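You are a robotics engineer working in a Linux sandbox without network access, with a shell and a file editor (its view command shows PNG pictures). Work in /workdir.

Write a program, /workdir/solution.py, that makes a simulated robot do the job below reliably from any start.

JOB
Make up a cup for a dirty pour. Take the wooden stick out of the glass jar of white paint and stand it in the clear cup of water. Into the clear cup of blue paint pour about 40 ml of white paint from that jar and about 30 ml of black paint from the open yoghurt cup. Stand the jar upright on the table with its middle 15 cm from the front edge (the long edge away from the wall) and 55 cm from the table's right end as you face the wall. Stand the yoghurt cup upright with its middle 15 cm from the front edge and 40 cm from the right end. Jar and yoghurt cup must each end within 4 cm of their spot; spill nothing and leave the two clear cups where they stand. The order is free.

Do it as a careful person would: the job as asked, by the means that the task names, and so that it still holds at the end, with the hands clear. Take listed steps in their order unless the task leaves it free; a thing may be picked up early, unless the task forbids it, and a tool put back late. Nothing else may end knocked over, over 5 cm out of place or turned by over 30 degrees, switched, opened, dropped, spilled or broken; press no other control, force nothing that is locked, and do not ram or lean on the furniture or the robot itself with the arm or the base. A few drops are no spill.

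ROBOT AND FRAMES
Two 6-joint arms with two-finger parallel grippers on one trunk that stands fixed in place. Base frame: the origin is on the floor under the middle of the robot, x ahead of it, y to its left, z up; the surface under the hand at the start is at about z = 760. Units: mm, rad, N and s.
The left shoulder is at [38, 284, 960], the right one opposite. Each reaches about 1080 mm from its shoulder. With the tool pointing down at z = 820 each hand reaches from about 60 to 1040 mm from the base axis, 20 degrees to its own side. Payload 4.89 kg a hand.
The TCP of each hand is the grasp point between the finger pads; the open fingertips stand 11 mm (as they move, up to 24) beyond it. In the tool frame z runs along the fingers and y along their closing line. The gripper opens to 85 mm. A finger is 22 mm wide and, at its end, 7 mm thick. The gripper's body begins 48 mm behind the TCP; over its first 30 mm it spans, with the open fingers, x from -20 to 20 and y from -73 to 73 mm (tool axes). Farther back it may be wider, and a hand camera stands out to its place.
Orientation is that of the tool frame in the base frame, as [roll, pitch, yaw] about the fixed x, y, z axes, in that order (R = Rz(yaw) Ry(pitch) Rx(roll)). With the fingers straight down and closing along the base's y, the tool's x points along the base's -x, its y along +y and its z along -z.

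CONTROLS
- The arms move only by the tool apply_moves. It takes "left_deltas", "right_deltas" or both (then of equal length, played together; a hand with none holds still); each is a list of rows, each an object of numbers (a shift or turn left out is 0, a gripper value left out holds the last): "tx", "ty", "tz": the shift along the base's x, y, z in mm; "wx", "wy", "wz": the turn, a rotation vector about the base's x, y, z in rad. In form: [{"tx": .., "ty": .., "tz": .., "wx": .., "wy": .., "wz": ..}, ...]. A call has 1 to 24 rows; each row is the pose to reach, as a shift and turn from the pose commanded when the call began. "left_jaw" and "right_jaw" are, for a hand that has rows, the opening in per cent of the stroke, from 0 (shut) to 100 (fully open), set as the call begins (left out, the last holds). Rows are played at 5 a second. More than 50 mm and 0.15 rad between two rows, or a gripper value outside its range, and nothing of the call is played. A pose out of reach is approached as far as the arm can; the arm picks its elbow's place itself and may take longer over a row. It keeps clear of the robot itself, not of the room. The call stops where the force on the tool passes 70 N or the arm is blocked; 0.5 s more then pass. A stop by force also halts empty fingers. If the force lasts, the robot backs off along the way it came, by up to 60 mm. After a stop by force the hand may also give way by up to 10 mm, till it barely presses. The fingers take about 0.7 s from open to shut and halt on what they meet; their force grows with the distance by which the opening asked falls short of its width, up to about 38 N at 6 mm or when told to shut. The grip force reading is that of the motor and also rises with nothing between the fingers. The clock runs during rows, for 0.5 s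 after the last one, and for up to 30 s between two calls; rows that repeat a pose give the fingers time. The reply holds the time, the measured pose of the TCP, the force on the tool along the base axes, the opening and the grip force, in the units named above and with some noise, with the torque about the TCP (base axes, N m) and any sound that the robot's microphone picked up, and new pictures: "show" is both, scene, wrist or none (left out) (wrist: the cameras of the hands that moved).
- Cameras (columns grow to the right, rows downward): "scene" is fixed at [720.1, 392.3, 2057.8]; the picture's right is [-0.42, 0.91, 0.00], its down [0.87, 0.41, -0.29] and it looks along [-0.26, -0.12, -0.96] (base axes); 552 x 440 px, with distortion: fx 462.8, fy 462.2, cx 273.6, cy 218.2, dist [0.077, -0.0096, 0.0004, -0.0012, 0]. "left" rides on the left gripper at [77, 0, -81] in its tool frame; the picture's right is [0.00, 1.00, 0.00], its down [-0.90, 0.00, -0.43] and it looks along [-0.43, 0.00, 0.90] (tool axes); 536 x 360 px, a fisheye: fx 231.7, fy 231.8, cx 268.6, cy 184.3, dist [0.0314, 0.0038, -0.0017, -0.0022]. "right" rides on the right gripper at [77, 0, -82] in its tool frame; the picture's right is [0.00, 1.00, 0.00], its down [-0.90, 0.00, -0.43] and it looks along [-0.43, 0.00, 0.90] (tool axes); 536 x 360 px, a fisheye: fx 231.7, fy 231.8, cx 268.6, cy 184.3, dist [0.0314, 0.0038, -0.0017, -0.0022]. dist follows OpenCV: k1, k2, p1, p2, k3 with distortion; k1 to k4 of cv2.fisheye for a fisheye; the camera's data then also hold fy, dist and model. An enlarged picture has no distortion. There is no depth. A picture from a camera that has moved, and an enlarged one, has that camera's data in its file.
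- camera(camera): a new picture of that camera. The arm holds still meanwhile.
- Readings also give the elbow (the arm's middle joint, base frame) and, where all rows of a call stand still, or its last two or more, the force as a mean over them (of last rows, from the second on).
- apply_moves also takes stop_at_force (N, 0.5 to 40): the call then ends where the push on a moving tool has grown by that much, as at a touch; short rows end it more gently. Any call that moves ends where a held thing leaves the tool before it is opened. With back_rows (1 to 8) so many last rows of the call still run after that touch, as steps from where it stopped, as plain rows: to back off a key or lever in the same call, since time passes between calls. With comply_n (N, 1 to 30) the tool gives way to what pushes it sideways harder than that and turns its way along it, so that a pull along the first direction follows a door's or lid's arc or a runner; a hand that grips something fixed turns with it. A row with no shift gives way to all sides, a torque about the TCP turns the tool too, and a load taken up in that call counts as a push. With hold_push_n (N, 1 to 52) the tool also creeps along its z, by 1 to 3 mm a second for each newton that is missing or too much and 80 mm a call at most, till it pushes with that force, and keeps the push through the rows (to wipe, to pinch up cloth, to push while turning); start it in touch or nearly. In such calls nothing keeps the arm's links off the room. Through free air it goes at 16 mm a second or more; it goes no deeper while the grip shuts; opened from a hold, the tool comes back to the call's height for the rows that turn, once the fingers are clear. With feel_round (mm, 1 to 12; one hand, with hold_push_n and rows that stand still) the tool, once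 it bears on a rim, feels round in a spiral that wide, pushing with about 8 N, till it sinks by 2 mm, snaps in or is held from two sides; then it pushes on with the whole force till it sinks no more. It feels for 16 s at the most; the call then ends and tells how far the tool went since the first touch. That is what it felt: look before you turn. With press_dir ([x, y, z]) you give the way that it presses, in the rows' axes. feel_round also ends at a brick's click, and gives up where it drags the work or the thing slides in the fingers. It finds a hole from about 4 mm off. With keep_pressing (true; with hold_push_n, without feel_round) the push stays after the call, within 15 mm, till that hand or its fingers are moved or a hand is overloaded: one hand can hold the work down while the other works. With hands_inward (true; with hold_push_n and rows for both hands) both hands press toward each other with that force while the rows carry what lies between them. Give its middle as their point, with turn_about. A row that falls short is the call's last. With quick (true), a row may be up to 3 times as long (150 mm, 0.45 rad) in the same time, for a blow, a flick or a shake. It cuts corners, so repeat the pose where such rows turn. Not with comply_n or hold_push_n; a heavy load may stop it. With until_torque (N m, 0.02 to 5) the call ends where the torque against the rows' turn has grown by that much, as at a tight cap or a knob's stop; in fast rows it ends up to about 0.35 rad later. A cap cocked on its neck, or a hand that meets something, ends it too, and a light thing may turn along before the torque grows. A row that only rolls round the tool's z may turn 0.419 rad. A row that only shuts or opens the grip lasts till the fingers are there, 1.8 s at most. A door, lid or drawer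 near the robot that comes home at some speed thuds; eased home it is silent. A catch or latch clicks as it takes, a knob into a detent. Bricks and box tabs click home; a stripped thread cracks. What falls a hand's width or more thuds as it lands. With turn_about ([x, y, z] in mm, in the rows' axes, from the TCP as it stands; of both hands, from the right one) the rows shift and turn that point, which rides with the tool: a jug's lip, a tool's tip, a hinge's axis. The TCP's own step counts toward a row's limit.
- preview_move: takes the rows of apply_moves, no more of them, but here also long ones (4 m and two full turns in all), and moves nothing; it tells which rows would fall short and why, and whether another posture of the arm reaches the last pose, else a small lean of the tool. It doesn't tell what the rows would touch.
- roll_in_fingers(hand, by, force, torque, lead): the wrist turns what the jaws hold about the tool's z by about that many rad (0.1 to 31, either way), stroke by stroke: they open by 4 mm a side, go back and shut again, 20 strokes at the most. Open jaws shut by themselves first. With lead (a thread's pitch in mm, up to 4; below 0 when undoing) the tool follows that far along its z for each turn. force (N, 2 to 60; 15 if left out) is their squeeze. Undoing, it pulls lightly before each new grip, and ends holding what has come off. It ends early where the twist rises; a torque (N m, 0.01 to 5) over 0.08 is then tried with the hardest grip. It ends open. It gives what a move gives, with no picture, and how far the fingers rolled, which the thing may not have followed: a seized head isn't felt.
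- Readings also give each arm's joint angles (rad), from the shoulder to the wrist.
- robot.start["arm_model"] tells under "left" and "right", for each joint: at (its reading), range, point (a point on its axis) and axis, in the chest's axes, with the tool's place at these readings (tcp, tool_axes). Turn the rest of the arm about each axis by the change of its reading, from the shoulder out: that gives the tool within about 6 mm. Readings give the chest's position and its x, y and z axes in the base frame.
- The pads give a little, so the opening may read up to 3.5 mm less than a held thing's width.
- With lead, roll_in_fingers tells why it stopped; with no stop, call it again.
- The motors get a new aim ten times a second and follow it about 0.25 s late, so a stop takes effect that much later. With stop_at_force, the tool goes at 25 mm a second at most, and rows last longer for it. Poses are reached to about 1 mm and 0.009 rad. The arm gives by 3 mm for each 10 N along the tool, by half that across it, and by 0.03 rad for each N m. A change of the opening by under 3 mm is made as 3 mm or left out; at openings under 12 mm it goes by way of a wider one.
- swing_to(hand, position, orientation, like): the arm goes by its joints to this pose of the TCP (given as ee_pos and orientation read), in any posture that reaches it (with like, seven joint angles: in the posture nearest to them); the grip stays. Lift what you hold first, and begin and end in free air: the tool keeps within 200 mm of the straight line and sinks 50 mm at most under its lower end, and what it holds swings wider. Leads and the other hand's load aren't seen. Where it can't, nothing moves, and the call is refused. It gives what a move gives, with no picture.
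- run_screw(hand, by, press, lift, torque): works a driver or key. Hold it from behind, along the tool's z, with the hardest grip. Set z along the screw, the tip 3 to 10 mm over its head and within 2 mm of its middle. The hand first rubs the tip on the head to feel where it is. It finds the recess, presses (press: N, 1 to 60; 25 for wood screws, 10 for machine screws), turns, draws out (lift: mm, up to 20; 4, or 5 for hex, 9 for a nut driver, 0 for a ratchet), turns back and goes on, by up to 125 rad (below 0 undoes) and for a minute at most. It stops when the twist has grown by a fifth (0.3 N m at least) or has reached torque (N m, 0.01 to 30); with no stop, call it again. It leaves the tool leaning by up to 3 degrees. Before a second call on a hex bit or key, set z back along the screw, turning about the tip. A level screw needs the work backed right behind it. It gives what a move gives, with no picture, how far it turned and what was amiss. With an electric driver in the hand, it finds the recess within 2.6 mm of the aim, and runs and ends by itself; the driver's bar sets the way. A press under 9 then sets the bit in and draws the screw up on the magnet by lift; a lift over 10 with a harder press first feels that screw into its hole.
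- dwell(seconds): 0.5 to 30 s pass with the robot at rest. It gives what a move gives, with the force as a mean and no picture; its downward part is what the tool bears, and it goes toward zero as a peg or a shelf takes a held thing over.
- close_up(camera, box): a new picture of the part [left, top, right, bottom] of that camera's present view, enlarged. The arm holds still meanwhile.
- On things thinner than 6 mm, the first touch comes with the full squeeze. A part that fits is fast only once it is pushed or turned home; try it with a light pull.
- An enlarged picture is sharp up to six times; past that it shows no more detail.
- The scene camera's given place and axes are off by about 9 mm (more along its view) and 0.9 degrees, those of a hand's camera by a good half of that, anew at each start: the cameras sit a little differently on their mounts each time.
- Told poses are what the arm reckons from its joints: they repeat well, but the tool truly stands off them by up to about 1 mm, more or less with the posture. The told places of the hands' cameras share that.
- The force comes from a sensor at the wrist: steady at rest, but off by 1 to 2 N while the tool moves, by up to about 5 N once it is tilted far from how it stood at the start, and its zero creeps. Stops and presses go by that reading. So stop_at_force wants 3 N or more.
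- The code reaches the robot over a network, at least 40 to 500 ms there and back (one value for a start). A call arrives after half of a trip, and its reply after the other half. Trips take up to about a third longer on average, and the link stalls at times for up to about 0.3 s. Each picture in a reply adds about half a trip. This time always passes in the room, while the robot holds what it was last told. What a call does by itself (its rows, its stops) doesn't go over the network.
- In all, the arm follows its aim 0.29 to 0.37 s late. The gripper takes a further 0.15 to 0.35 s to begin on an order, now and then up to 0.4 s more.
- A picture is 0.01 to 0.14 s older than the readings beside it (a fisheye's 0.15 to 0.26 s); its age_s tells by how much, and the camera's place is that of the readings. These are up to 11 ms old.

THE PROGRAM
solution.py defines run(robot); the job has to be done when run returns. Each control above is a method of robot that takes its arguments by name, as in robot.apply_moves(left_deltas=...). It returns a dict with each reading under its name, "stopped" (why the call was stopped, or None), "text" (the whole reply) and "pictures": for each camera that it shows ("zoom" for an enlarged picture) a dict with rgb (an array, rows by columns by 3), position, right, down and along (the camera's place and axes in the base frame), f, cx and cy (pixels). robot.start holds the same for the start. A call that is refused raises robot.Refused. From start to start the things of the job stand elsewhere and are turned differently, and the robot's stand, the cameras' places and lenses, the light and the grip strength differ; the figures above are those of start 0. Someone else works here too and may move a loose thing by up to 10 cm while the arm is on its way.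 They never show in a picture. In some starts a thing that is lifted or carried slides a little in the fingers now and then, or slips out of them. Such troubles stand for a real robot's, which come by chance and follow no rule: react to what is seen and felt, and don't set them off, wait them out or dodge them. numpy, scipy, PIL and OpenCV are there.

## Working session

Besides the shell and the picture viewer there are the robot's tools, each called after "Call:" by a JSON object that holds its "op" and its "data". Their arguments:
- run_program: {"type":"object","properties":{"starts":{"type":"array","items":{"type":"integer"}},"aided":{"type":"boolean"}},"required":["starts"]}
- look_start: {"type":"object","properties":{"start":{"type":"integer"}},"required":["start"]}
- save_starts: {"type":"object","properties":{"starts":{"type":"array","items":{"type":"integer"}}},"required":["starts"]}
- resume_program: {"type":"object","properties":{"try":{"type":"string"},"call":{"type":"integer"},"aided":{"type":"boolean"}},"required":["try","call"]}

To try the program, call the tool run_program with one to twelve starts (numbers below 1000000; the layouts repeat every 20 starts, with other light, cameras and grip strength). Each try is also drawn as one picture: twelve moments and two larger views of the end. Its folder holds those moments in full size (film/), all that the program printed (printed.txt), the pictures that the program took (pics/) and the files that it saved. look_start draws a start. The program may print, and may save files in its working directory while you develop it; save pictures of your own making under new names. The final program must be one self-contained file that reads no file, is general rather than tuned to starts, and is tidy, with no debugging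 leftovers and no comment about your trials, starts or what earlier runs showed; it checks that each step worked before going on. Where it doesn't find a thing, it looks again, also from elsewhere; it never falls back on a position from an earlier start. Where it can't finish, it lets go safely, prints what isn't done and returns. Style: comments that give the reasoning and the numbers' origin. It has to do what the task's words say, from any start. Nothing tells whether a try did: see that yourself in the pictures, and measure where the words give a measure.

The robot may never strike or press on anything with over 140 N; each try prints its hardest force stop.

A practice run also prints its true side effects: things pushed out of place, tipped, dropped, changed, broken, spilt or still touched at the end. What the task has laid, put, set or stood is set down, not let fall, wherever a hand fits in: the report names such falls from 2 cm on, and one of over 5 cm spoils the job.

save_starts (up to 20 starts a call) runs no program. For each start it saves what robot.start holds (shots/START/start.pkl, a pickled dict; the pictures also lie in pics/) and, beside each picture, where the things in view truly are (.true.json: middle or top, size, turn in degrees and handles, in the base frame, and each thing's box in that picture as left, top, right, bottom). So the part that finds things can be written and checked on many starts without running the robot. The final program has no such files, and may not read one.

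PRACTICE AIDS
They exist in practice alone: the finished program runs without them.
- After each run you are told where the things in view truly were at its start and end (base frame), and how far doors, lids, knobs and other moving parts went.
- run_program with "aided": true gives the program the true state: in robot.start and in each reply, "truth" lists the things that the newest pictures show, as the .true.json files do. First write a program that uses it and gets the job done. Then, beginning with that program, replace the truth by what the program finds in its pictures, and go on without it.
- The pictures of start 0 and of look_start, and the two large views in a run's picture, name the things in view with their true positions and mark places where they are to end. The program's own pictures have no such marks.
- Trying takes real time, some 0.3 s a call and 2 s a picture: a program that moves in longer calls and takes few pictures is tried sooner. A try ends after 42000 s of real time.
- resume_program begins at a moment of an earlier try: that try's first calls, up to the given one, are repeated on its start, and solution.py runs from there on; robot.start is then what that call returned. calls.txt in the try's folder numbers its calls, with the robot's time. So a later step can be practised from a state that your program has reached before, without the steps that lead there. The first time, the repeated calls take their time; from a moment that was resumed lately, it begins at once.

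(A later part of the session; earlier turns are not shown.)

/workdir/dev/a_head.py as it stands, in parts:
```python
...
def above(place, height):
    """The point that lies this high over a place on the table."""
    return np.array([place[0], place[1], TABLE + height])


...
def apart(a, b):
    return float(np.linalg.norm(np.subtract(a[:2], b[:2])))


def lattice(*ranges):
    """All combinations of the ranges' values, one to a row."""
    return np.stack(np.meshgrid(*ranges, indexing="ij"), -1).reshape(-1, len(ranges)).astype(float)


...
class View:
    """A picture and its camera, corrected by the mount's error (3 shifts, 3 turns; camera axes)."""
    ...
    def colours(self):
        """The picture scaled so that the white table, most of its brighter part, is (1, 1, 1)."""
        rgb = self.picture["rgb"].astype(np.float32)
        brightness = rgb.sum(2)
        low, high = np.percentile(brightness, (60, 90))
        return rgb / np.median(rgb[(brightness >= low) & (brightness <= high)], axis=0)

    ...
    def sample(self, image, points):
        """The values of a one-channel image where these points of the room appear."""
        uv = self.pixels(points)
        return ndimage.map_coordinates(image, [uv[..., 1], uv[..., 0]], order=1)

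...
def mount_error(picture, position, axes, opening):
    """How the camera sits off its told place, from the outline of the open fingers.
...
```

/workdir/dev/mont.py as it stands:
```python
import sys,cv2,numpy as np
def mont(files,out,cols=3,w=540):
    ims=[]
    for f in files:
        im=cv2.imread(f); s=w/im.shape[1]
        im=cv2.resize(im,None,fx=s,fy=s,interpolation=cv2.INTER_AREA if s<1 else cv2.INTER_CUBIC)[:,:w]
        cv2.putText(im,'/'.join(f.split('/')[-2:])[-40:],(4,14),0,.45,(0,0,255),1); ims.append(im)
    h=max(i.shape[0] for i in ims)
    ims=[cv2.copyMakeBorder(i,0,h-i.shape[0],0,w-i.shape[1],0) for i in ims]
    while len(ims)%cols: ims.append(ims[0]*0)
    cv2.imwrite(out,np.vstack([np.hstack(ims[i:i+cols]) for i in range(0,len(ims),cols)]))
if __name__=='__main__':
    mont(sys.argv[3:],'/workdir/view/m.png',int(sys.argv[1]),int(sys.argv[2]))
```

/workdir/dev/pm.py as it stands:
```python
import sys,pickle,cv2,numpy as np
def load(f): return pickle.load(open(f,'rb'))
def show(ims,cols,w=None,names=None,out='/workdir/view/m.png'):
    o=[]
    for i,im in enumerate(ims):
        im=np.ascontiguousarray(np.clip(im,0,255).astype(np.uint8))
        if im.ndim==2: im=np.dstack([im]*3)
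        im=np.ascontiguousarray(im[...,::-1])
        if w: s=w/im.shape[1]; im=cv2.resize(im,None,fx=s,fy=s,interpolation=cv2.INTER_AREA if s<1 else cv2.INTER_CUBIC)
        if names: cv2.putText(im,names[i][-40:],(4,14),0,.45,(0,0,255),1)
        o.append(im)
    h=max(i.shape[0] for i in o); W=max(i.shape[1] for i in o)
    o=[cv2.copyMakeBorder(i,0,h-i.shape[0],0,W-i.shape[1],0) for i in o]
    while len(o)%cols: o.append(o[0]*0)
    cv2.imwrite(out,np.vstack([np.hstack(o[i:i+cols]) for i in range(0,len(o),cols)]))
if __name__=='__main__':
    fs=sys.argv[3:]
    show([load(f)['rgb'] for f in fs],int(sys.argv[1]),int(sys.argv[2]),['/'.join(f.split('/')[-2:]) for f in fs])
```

Call:
{"op": "run_program", "data": {"starts": [6,7,9,10]}}

```text
start 6: the program ran to its end; ended at 269 s after 193 calls; force stops 0; side effects: none; picture: runs/010_start6/film.png
truly, at the start (base frame, mm): stir stick middle [791.0, 80.0, 824.0], turned -99.0 degrees; mixing cup middle [552.0, 176.0, 801.0], turned -154.0 degrees; paint jar middle [793.0, 89.0, 802.0], turned -90.0 degrees; cup of blue middle [662.0, -197.0, 801.0], turned -39.0 degrees; table front strip top [465.0, 300.0, 760.0], turned -90.0 degrees; yoghurt cup middle [922.0, 52.0, 788.0], turned -90.0 degrees; small riser cup middle [726.0, 255.0, 780.0], turned -90.0 degrees
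truly, at the end (base frame, mm): stir stick middle [550.0, 157.0, 822.0], turned -99.0 degrees; mixing cup middle [552.0, 176.0, 801.0], turned -154.0 degrees; paint jar middle [480.0, 2.0, 802.0], turned -69.0 degrees; cup of blue middle [662.0, -197.0, 801.0], turned -39.0 degrees; table front strip top [465.0, 300.0, 760.0], turned -90.0 degrees; yoghurt cup middle [480.0, -149.0, 788.0], turned -73.0 degrees; kitchen scale tare button middle [794.0, -415.0, 779.0], slid to -0.0 (shut 0.0, open 2.0); pulling string middle [759.0, 30.0, 761.0]; spare string middle [865.0, -203.0, 761.0]
truly, parts that move: kitchen scale tare button slides from 0 (shut) to 2 (open) mm: -0 at the start, -0 to -0 on the way, -0 at the end
ow, has
  t 104.3 tilt 31.5 level 34.00 ml -0.3 flow 0.0
  t 104.3 tilt 33.0 level 34.10 ml 0.0 flow inf
  after (104.3, np.float64(-0.26109496174491653))
  after (104.3, np.float64(-0.5219490685142318))
  settled 34.10000000000017 7.105427357601002e-13
  t 104.3 tilt 32.5 level 34.00 ml -0.3 flow inf
  after (104.3, np.float64(9.947598300641403e-13))
  after (104.3, np.float64(-0.26109496174427704))
  settled 34.100000000000385 1.2505552149377763e-12
  t 104.3 tilt 32.0 level 34.10 ml 0.0 flow inf
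  after (104.3, np.float64(-0.2610949617437939))
  after (104.3, np.float64(1.6910917111090384e-12))
  settled 34.0000000000006 -0.2610949617435665
PREVIEW ['stopped', 'text', 'every row is in reach', 'pictures'] every row is in reach
approach (70, 49) 136.81946321550143
hold [ 0.1 -0.3 -2.4] 0.49 64.4
STOP 158.2 [478.1  -2.8 813.4] stopped in row 12 (right hand): the force on the tool changed by as much as was asked; the
touch True [ 0.2  0.1 -3.1]
close jar [479.7   2.3] 0.56
jar: -0 ml poured, 2 mm off its spot
close yoghurt cup [920.1  50.4] 0.95
flats [np.float64(58.239343358571595), np.float64(53.54931786242578)] 55.894330610498685
PREVIEW ['stopped', 'text', 'every row is in reach', 'pictures'] every row is in reach
approach (np.float64(53.894330610498685), 49) 206.89027834296414
still yoghurt cup [-0.6  0. ] 1.0
at [-0.1  0.3  1.4] 0.77
grip 61.6 12.6
hold [ 0.5  0.7 -2.5] 0.77 61.6
here cup of blue paint [ 0.2 -0. ] 0.51
hold [-0.2 -0.1 -0. ] 0.77 61.6
ready [0.2 0. ] 0.83
level 34.19999999999992
  t 206.0 tilt 31.5 level 34.10 ml -0.3 flow inf
  after (206.0, np.float64(-0.5224308896097227))
  after (206.0, np.float64(-0.522430889609609))
  settled 34.00000000000013 -0.5224308896095238
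  t 206.0 tilt 31.0 level 34.10 ml -0.3 flow inf
  after (206.0, np.float64(-0.5224308896091827))
  after (206.0, np.float64(-0.5224308896090264))
  settled 34.00000000000034 -0.5224308896089696
  t 206.0 tilt 30.5 level 34.10 ml -0.3 flow inf
  after (206.0, np.float64(-0.5224308896086285))
  after (206.0, np.float64(-0.26133592786315774))
  settled 34.100000000000556 -0.2613359278630014
PREVIEW ['stopped', 'text', 'every row is in reach', 'pictures'] every row is in reach
approach (70, 49) 81.64429286719943
hold [0.1 0.5 0.5] 0.77 61.6
STOP 257.6 [ 479.7 -146.9  810.8] stopped in row 11 (right hand): the force on the tool changed by as much as was asked; the
touch True [-0.   0.7 -1.5]
close yoghurt cup [ 478.7 -150.1] 0.93
yoghurt cup: -0 ml poured, 1 mm off its spot

start 7: the program ran to its end; ended at 273 s after 191 calls; force stops 0; side effects: none; picture: runs/010_start7/film.png
truly, at the start (base frame, mm): stir stick middle [741.0, 81.0, 824.0], turned -99.0 degrees; mixing cup middle [480.0, 180.0, 801.0], turned -90.0 degrees; paint jar middle [743.0, 90.0, 802.0], turned -90.0 degrees; cup of blue middle [620.0, -199.0, 801.0], turned 1.0 degrees; table front strip top [415.0, 300.0, 760.0], turned -90.0 degrees; yoghurt cup middle [872.0, 52.0, 788.0], turned -90.0 degrees; small riser cup middle [676.0, 255.0, 780.0], turned -90.0 degrees; small riser cup middle [679.0, 403.0, 780.0], turned -90.0 degrees; flower painting middle [781.0, 327.0, 805.0], turned -91.0 degrees
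truly, at the end (base frame, mm): stir stick middle [477.0, 162.0, 822.0], turned -99.0 degrees; mixing cup middle [480.0, 180.0, 801.0], turned -90.0 degrees; paint jar middle [428.0, -6.0, 802.0], turned -69.0 degrees; cup of blue middle [620.0, -199.0, 801.0], turned 1.0 degrees; table front strip top [415.0, 300.0, 760.0], turned -90.0 degrees; yoghurt cup middle [427.0, -156.0, 788.0], turned -73.0 degrees; kitchen scale tare button middle [744.0, -415.0, 779.0], slid to -0.0 (shut 0.0, open 2.0); pulling string middle [709.0, 30.0, 761.0]; spare string middle [815.0, -203.0, 761.0]
truly, parts that move: kitchen scale tare button slides from 0 (shut) to 2 (open) mm: -0 at the start, -0 to -0 on the way, -0 at the end
(0.0, (has - had) / (now - then)), now, has
  t 107.5 tilt 31.5 level 33.90 ml 0.0 flow inf
  after (107.5, np.float64(3.410605131648481e-13))
  after (107.5, np.float64(4.263256414560601e-13))
  settled 33.900000000000134 5.684341886080801e-13
  t 107.5 tilt 31.0 level 33.90 ml 0.0 flow inf
  after (107.5, np.float64(9.094947017729282e-13))
  after (107.5, np.float64(9.663381206337363e-13))
  settled 33.90000000000035 1.1084466677857563e-12
  t 107.5 tilt 30.5 level 33.90 ml 0.0 flow inf
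  after (107.5, np.float64(1.4495071809506044e-12))
  after (107.5, np.float64(1.5489831639570184e-12))
  settled 33.90000000000056 1.6768808563938364e-12
PREVIEW ['stopped', 'text', 'every row is in reach', 'pictures'] every row is in reach
approach (70, 49) 141.01278205622475
hold [ 0.  -0.  -2.2] 0.45 64.3
STOP 160.4 [426.   -9.  813.3] stopped in row 12 (right hand): the force on the tool changed by as much as was asked; the
touch True [-0.1 -0.2 -2.7]
close jar [428.1  -3.1] 0.34
jar: 0 ml poured, 2 mm off its spot
close yoghurt cup [870.2  53.4] 0.93
flats [np.float64(59.467353550265486), np.float64(55.74013695953874)] 57.60374525490211
PREVIEW ['stopped', 'text', 'every row is in reach', 'pictures'] every row is in reach
approach (np.float64(55.60374525490211), 49) 202.40960950270934
still yoghurt cup [ 0.5 -0.5] 0.98
at [ 0.3 -0.7 -2.4] 0.77
grip 61.2 11.9
hold [ 0.7  0.1 -4.5] 0.77 61.2
here cup of blue paint [-0.6 -0.2] 0.48
hold [-0.5 -0.3 -0. ] 0.77 61.2
ready [0.7 0. ] 0.75
level 33.69999999999992
  t 208.8 tilt 31.5 level 33.70 ml 0.0 flow inf
  after (208.8, np.float64(3.552713678800501e-13))
  after (208.8, np.float64(-0.26013220870046894))
  settled 33.60000000000013 -0.26013220870034104
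  t 208.8 tilt 31.0 level 33.70 ml 0.0 flow inf
  after (208.8, np.float64(-0.2601322087000426))
  after (208.8, np.float64(1.0373923942097463e-12))
  settled 33.60000000000034 -0.2601322086997868
  t 208.8 tilt 30.5 level 33.70 ml 0.0 flow inf
  after (208.8, np.float64(-0.2601322086995026))
  after (208.8, np.float64(-0.2601322086993605))
  settled 33.70000000000056 1.6626700016786344e-12
PREVIEW ['stopped', 'text', 'every row is in reach', 'pictures'] every row is in reach
approach (70, 49) 91.73424623168438
hold [0.2 0.8 0.4] 0.77 61.2
STOP 261.0 [ 427.6 -152.1  810.8] stopped in row 12 (right hand): the force on the tool changed by as much as was asked; the
touch True [ 0.5  0.3 -3.6]
close yoghurt cup [ 426.1 -154.8] 0.85
yoghurt cup: 0 ml poured, 0 mm off its spot

start 9: the program crashed; ended at 207 s after 151 calls; force stops 0; side effects: none; picture: runs/010_start9/film.png
truly, at the start (base frame, mm): stir stick middle [791.0, 80.0, 824.0], turned -99.0 degrees; mixing cup middle [546.0, 174.0, 801.0], turned 15.0 degrees; paint jar middle [793.0, 89.0, 802.0], turned -90.0 degrees; cup of blue middle [599.0, -121.0, 801.0], turned 100.0 degrees; table front strip top [465.0, 300.0, 760.0], turned -90.0 degrees; yoghurt cup middle [922.0, 52.0, 788.0], turned -90.0 degrees; small riser cup middle [726.0, 255.0, 780.0], turned -90.0 degrees; small riser cup middle [729.0, 403.0, 780.0], turned -90.0 degrees; flower painting middle [831.0, 327.0, 805.0], turned -91.0 degrees; round drip tray middle [825.0, 331.0, 770.0], turned -90.0 degrees; small riser cup middle [932.0, 250.0, 780.0], turned -90.0 degrees
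truly, at the end (base frame, mm): stir stick middle [544.0, 155.0, 822.0], turned -99.0 degrees; mixing cup middle [546.0, 174.0, 801.0], turned 15.0 degrees; paint jar middle [476.0, 2.0, 802.0], turned -69.0 degrees; cup of blue middle [599.0, -121.0, 801.0], turned 100.0 degrees; table front strip top [465.0, 300.0, 760.0], turned -90.0 degrees; yoghurt cup middle [922.0, 52.0, 788.0], turned -90.0 degrees; small riser cup middle [726.0, 255.0, 780.0], turned -90.0 degrees; small riser cup middle [729.0, 403.0, 780.0], turned -90.0 degrees; flower painting middle [831.0, 327.0, 805.0], turned -91.0 degrees; round drip tray middle [825.0, 331.0, 770.0], turned -90.0 degrees; pulling string middle [759.0, 30.0, 761.0]
truly, parts that move: kitchen scale tare button slides from 0 (shut) to 2 (open) mm: -0 at the start, -0 to -0 on the way, -0 at the end; dial turns from 0 (shut) to 355 (open) degrees: 0 at the start, 0 to 0 on the way, 0 at the end
 cup of water [548.2 174.5] 0.82
close jar [794.1  90. ] 0.66
stick [ -3.6 -21.8 262.5  59.   45.9] 0.96
still jar [-0.2 -0.2] 0.66
grip 1.6 14.6
here cup of water [-1.4 -1.1] 0.59
STOP 67.2 [547.1 173.9 902.3] stopped in row 11 (right hand): the force on the tool changed by as much as was asked; the
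stick length 139.29999999999995
close cup of water [548.2 174.9] 0.53
stick [ -4.8 -32.4 260.7  55.1  46.2] 1.03
close jar [793.7  89.3] 0.58
PREVIEW ['stopped', 'text', 'every row is in reach', 'pictures'] every row is in reach
approach (50, 49) 45.713280821869574
still jar [0.7 0.1] 0.71
at [-0.2  0.1 -1.7] 0.55
grip 64.5 21.0
hold [ 0.5 -0.3 -0.4] 0.51 64.5
here cup of blue paint [-0.9 -1.5] 0.4
hold [-0.3 -0.4 -0.5] 0.51 64.5
ready [-0.3  0. ] 0.54
level 34.19999999999992
solution.py:877: RuntimeWarning: divide by zero encountered in scalar divide
  flow, then, had = max(0.0, (has - had) / (now - then)), now, has
  t 117.7 tilt 31.5 level 34.30 ml 0.3 flow inf
  after (117.7, np.float64(0.26157700512747795))
  after (117.7, np.float64(0.26157700512760584))
  settled 34.30000000000013 0.26157700512774795
  t 117.7 tilt 31.0 level 34.30 ml 0.3 flow 0.0
  t 117.7 tilt 32.5 level 34.30 ml 0.3 flow inf
  after (117.7, np.float64(0.2615770051281885))
  after (117.7, np.float64(0.2615770051283306))
  settled 34.30000000000039 0.26157700512838744
  t 117.7 tilt 32.0 level 34.30 ml 0.3 flow inf
  after (117.7, np.float64(1.5205614545266144e-12))
  after (117.7, np.float64(0.2615770051288706))
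  settled 34.3000000000006 0.2615770051289559
PREVIEW ['stopped', 'text', 'every row is in reach', 'pictures'] every row is in reach
approach (70, 49) 46.90987002592286
hold [-0.4 -0.9 -2.5] 0.45 64.5
STOP 166.6 [475.6  -3.  812.7] stopped in row 12 (right hand): the force on the tool changed by as much as was asked; the
touch True [ 0.1  0.5 -3.6]
close jar [ 585.4 -118.9] 0.02
close jar [ 348.3 -110.3] 0.0
survey [('jar', None, 0.0)]
Traceback (most recent call last):
  File "solution.py", line 945, in run
    job.use(job.jar)
    ~~~~~~~^^^^^^^^^
  File "solution.py", line 932, in use
    self.find(vessel)
    ~~~~~~~~~^^^^^^^^
  File "solution.py", line 648, in find
    raise Trouble(f"the {thing.name} was not found")
<run_path>.Trouble: the jar was not found

start 10: the program ran to its end; ended at 319 s after 195 calls; force stops 0; side effects: none; picture: runs/010_start10/film.png
truly, at the start (base frame, mm): stir stick middle [791.0, 80.0, 824.0], turned -99.0 degrees; mixing cup middle [556.0, 162.0, 801.0], turned 92.0 degrees; paint jar middle [793.0, 89.0, 802.0], turned -90.0 degrees; cup of blue middle [670.0, -172.0, 801.0], turned -118.0 degrees; table front strip top [465.0, 300.0, 760.0], turned -90.0 degrees; yoghurt cup middle [922.0, 52.0, 788.0], turned -90.0 degrees; small riser cup middle [726.0, 255.0, 780.0], turned -90.0 degrees; small riser cup middle [729.0, 403.0, 780.0], turned -90.0 degrees; flower painting middle [831.0, 327.0, 805.0], turned -91.0 degrees; spare string middle [865.0, -203.0, 761.0]; kitchen scale tare button middle [794.0, -415.0, 779.0], slid to -0.0 (shut 0.0, open 2.0); pulling string middle [759.0, 30.0, 761.0]; round drip tray middle [825.0, 331.0, 770.0], turned -90.0 degrees; kitchen scale middle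 [880.0, -360.0, 769.0], turned -90.0 degrees
truly, at the end (base frame, mm): stir stick middle [550.0, 144.0, 822.0], turned -101.0 degrees; mixing cup middle [556.0, 162.0, 801.0], turned 92.0 degrees; paint jar middle [474.0, 4.0, 802.0], turned -65.0 degrees; cup of blue middle [670.0, -172.0, 801.0], turned -118.0 degrees; table front strip top [465.0, 300.0, 760.0], turned -90.0 degrees; yoghurt cup middle [475.0, -148.0, 788.0], turned -75.0 degrees; kitchen scale tare button middle [794.0, -415.0, 779.0], slid to -0.0 (shut 0.0, open 2.0); pulling string middle [759.0, 30.0, 761.0]; spare string middle [865.0, -203.0, 761.0]
truly, parts that move: kitchen scale tare button slides from 0 (shut) to 2 (open) mm: -0 at the start, -0 to -0 on the way, -0 at the end
  t 120.1 tilt 31.5 level 33.60 ml 0.0 flow inf
  after (120.1, np.float64(2.8421709430404007e-13))
  after (120.1, np.float64(4.405364961712621e-13))
  settled 33.600000000000136 5.684341886080801e-13
  t 120.1 tilt 31.0 level 33.60 ml 0.0 flow inf
  after (120.1, np.float64(8.668621376273222e-13))
  after (120.1, np.float64(9.663381206337363e-13))
  settled 33.60000000000035 1.1226575225009583e-12
  t 120.1 tilt 30.5 level 33.60 ml 0.0 flow inf
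  after (120.1, np.float64(1.4068746168049984e-12))
  after (120.1, np.float64(1.5489831639570184e-12))
  settled 33.60000000000056 1.6910917111090384e-12
PREVIEW ['stopped', 'text', 'every row is in reach', 'pictures'] every row is in reach
approach (70, 49) 133.3715954660648
hold [-0.2 -0.7 -1.9] 0.48 64.0
STOP 183.8 [473.3   0.9 813.7] stopped in row 12 (right hand): the force on the tool changed by as much as was asked; the
touch True [ 0.3  0.5 -3.8]
close jar [475.7   5. ] 0.22
close jar [475.5   5.2] 0.59
jar: 0 ml poured, 3 mm off its spot
close yoghurt cup [921.8  51.6] 0.97
flats [np.float64(59.922533698783006), np.float64(58.51392313999817)] 59.218228419390584
PREVIEW ['stopped', 'text', 'every row is in reach', 'pictures'] every row is in reach
approach (np.float64(57.218228419390584), 49) 181.77414598700818
still yoghurt cup [-0.6 -0.3] 0.99
at [-1.   0.4  0.4] 0.77
grip 62.3 12.1
hold [ 0.6  0.3 -4. ] 0.77 62.3
here cup of blue paint [0.5 1. ] 0.5
hold [-0.4 -1.1 -0. ] 0.77 62.3
ready [-0.1 -0.6] 0.79
level 33.89999999999992
  t 243.1 tilt 31.5 level 33.90 ml 0.0 flow inf
  after (243.1, np.float64(3.410605131648481e-13))
  after (243.1, np.float64(4.263256414560601e-13))
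  settled 33.900000000000134 5.684341886080801e-13
  t 243.1 tilt 31.0 level 33.90 ml 0.0 flow inf
  after (243.1, np.float64(9.094947017729282e-13))
  after (243.1, np.float64(9.663381206337363e-13))
  settled 33.90000000000035 1.1084466677857563e-12
  t 243.1 tilt 30.5 level 33.90 ml 0.0 flow inf
  after (243.1, np.float64(1.4495071809506044e-12))
  after (243.1, np.float64(1.5489831639570184e-12))
  settled 33.90000000000056 1.6768808563938364e-12
PREVIEW ['stopped', 'text', 'every row is in reach', 'pictures'] every row is in reach
approach (70, 49) 92.5073592908449
hold [ 0.8  0.8 -0. ] 0.77 62.3
STOP 305.7 [ 475.7 -144.1  811.2] stopped in row 12 (right hand): the force on the tool changed by as much as was asked; the
touch True [ 0.2  0.6 -3. ]
close yoghurt cup [ 475.7 -148.1] 0.9
yoghurt cup: 0 ml poured, 0 mm off its spot
```

```bash
cd /workdir; ls runs/010_start9/pics | grep png | tail -32 | tr '\n' ' '; cat runs/010_start9/pics/$(ls runs/010_start9/pics | grep json | tail -1); head -30 runs/010_start6/printed.txt; tail -50 runs/010_start9/calls.txt | head -30 | cut -c1-150
```

```text
095_zoom.png 096_zoom.png 098_zoom.png 101_zoom.png 104_zoom.png 106_zoom.png 108_zoom.png 110_zoom.png 112_zoom.png 116_zoom.png 118_zoom.png 121_zoom.png 123_zoom.png 125_zoom.png 128_zoom.png 131_zoom.png 133_zoom.png 141_right.png 150_right.png 152_right.png 154_right.png 156_right.png 158_right.png 161_right.png 163_right.png 165_right.png 168_right.png 170_right.png 172_right.png 174_right.png 177_right.png 179_right.png {"position": [527.8, 268.7, 1130.6], "right": [0.9387, -0.3446, -0.0017], "down": [-0.3447, -0.9387, -0.0058], "along": [0.0004, 0.0062, -1.0], "f": 231.7, "cx": 268.6, "cy": 184.3, "fy": 231.8, "dist": [0.0314, 0.0038, -0.0017, -0.0022], "model": "fisheye",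 "age_s": 0.186}mount [-4.1  0.5 -7.2] 1.0
mount [-1.9  1.8 -5.2] 1.0
corner 0.8441668853759767 0.9585681915283203
corner (array([ 328.9, -549.6,  760. ]), np.float64(0.0))
survey [('cup of blue paint', array([ 662.2, -197. ]), 0.65), ('cup of water', array([551.9, 175.3]), 0.98), ('jar', array([793.4,  89.3]), 0.82), ('yoghurt cup', array([919.8,  50.9]), 0.96)]
close cup of water [551.4 175.3] 0.97
close jar [792.   89.9] 0.85
stick [ -3.4 -22.  261.6  59.6  47.3] 1.0
still jar [1.2 0.4] 0.86
grip 1.5 24.6
here cup of water [1.  0.7] 0.97
STOP 51.0 [552.8 176.2 905.2] stopped in row 9 (right hand): the force on the tool changed by as much as was asked; the 
stick length 142.20000000000005
close cup of water [552.  175.9] 0.7
stick [ -4.4 -31.8 261.5  55.3  47.1] 1.09
close jar [792.4  89.4] 0.94
PREVIEW ['stopped', 'text', 'every row is in reach', 'pictures'] every row is in reach
approach (50, 49) 44.795805703091105
still jar [ 0.1 -0. ] 0.73
at [ 0.  -0.2 -1.9] 0.55
grip 64.4 30.8
hold [-0.5 -0.9 -1. ] 0.58 64.4
here cup of blue paint [-0.4 -0.7] 0.49
hold [-0.5 -0.4 -0.1] 0.55 64.4
ready [-0.4 -0.3] 0.64
level 34.099999999999916
solution.py:877: RuntimeWarning: divide by zero encountered in scalar divide
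  flow, then, had = max(0.0, (has - had) / (now - then)), now, has
  t 104.3 tilt 31.5 level 34.00 ml -0.3 flow 0.0
  t 104.3 tilt 33.0 level 34.10 ml 0.0 flow inf
102 140.2 s close_up
103 141.2 s apply_moves
104 141.2 s close_up
105 142.2 s apply_moves
106 144.3 s dwell
107 144.3 s close_up
108 146.5 s dwell
109 146.6 s close_up
110 149.3 s dwell
111 149.3 s close_up
112 150.3 s apply_moves
113 151.8 s apply_moves
114 155.1 s apply_moves
115 157.8 s apply_moves
116 157.9 s preview_move
117 160.8 s apply_moves
118 160.9 s camera
119 163.6 s apply_moves
120 166.6 s apply_moves
121 169.3 s apply_moves
122 171.6 s apply_moves
123 172.9 s apply_moves
124 174.2 s apply_moves
125 174.3 s camera
126 175.8 s apply_moves
127 175.9 s camera
128 177.4 s apply_moves
129 177.5 s camera
130 179.0 s apply_moves
131 179.1 s camera
```

```bash
cd /workdir; P=runs/010_start9/pics; python3 dev/mont.py 3 600 $P/150_right.png $P/152_right.png $P/154_right.png $P/156_right.png $P/133_zoom.png $P/141_right.png; grep -n "close jar" runs/010_start{7,10}/printed.txt; ls $P | grep left
```

```text
runs/010_start7/printed.txt:7:close jar [742.5  91.9] 0.67
runs/010_start7/printed.txt:16:close jar [742.5  93.3] 0.74
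runs/010_start7/printed.txt:46:close jar [428.1  -3.1] 0.34
runs/010_start10/printed.txt:7:close jar [793.6  90.4] 0.76
runs/010_start10/printed.txt:16:close jar [793.7  90.7] 0.64
runs/010_start10/printed.txt:46:close jar [475.7   5. ] 0.22
runs/010_start10/printed.txt:47:close jar [475.5   5.2] 0.59
000_left.json
000_left.png
002_left.json
002_left.png
092_left.json
092_left.png
```

View /workdir/view/m.png

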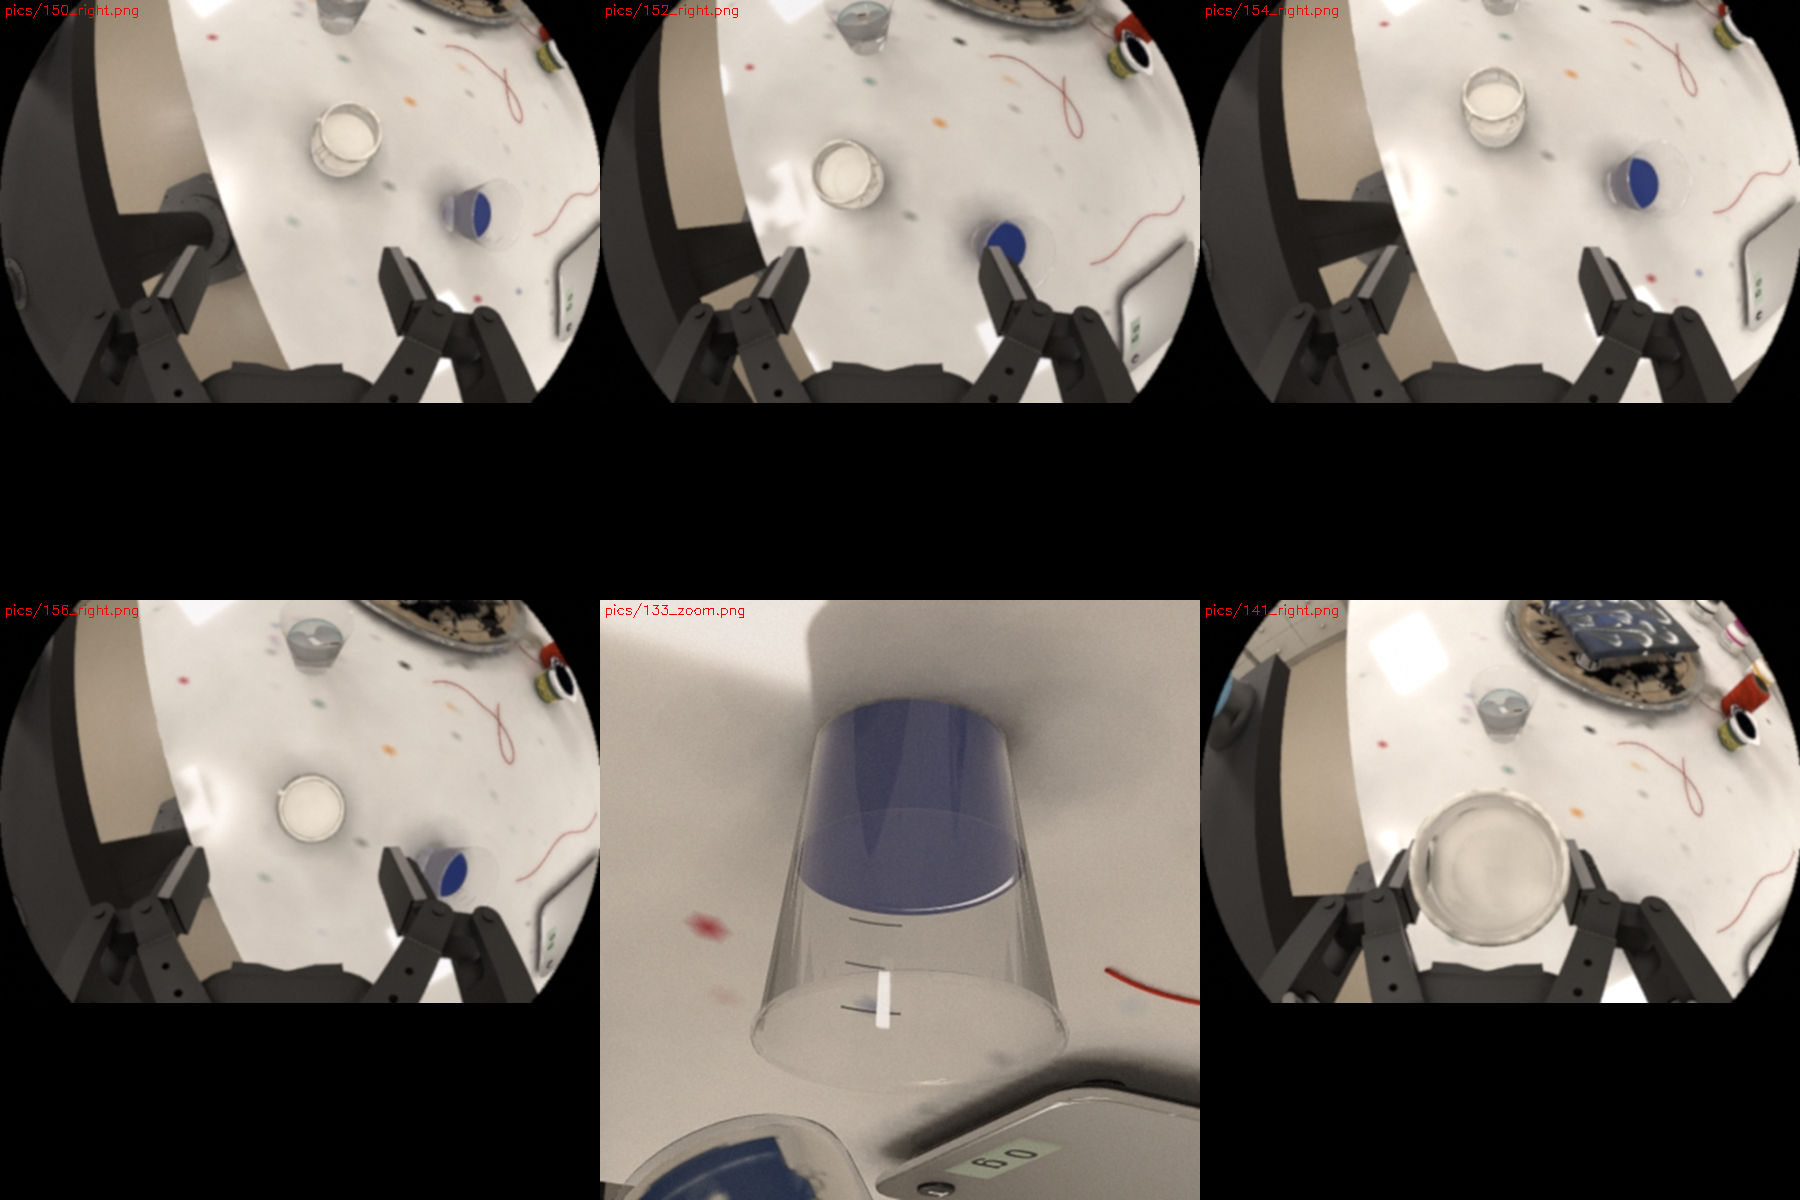

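```bash
cd /workdir/dev; cat > h2.py <<'E'
import glob,pickle,time,json,re,numpy as np
exec(open('/workdir/dev/a_head.py').read()); exec(open('/workdir/dev/b_move.py').read())
from pm import show
np.set_printoptions(precision=2,suppress=True,linewidth=160)
def pic(f):
    j=json.load(open(f[:-4]+'.json')); P={k:(np.array(v) if isinstance(v,list) else v) for k,v in j.items()}
    P['rgb']=cv2.imread(f)[...,::-1].copy(); return P
def err(run,side):
    P=pic(sorted(glob.glob(f'{run}/pics/*_{side}.png'))[1]); A=np.column_stack([P['right'],P['down'],P['along']])
    M=np.array([[0,1,0],[-.9021,0,-.4316],[-.4316,0,.9021]]); R=A@M
    return mount_error(P,P['position']-R@np.array([77,0,-81.5]),R,85.2)[0]
def rect(v,m,half=50,step=.5):
    s=np.arange(-half,half,step); X=m+lattice(s,s,[0]).reshape(len(s),len(s),3)
    col=v.colours(); return np.dstack([v.sample(col[...,k],X) for k in range(3)])*200
E
cat > t10.py <<'E'
from h2 import *
ims=[];D=[]
for s,c,c0 in ((6,(480,2),(793,89)),(7,(428,-6),(743,90)),(9,(476,2),(793,89)),(10,(474,4),(793,89))):
    run=f'/workdir/runs/010_start{s}'; e=err(run,'right'); print(e[:3]); vs=[]
    for f in sorted(glob.glob(run+'/pics/*_right.png')):
        v=View(pic(f),e)
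        if abs(v.position[2]-1050)<5 and apart(v.position,c)<110 and int(f.split('/')[-1][:3])>100: vs.append(v); D.append((v,np.array(c,float)))
        if abs(v.position[2]-1050)<5 and apart(v.position,c0)<110 and int(f.split('/')[-1][:3])<60: D.append((v,np.array(c0,float)))
    ims+=[rect(v,above(c,84),step=.3) for v in (vs*2)[:4]]
RUNS=[f'/workdir/runs/009_start{s}' for s in (1,2,3,5,8,11,16,19)]
def L(run,tag): return pickle.load(open(sorted(glob.glob(f'{run}/p???_{tag}.pkl'))[0],'rb'))
for run in RUNS:
    P=L(run,'cal_right'); e,q=mount_error(P,*P['pose']['right'],P['opening']['right'])
    for t in ('sv2','sv3','st0','st1','stpre','jpre','jset'):
        P=L(run,t); D.append((View({k:v for k,v in P.items() if k not in('truth',)},e),np.array(P['truth']['paint jar']['centre'][:2])))
pickle.dump([(v.picture,v.position,v.axes,c) for v,c in D],open('jar_set.pkl','wb')); print(len(D))
show(ims,4)
E
python3 t10.py
```

```text
[-2.17  1.38 -5.31]
[ 5.3   1.14 -8.97]
[ 3.9   2.55 -4.48]
[ 1.41  2.83 -1.88]
68
```

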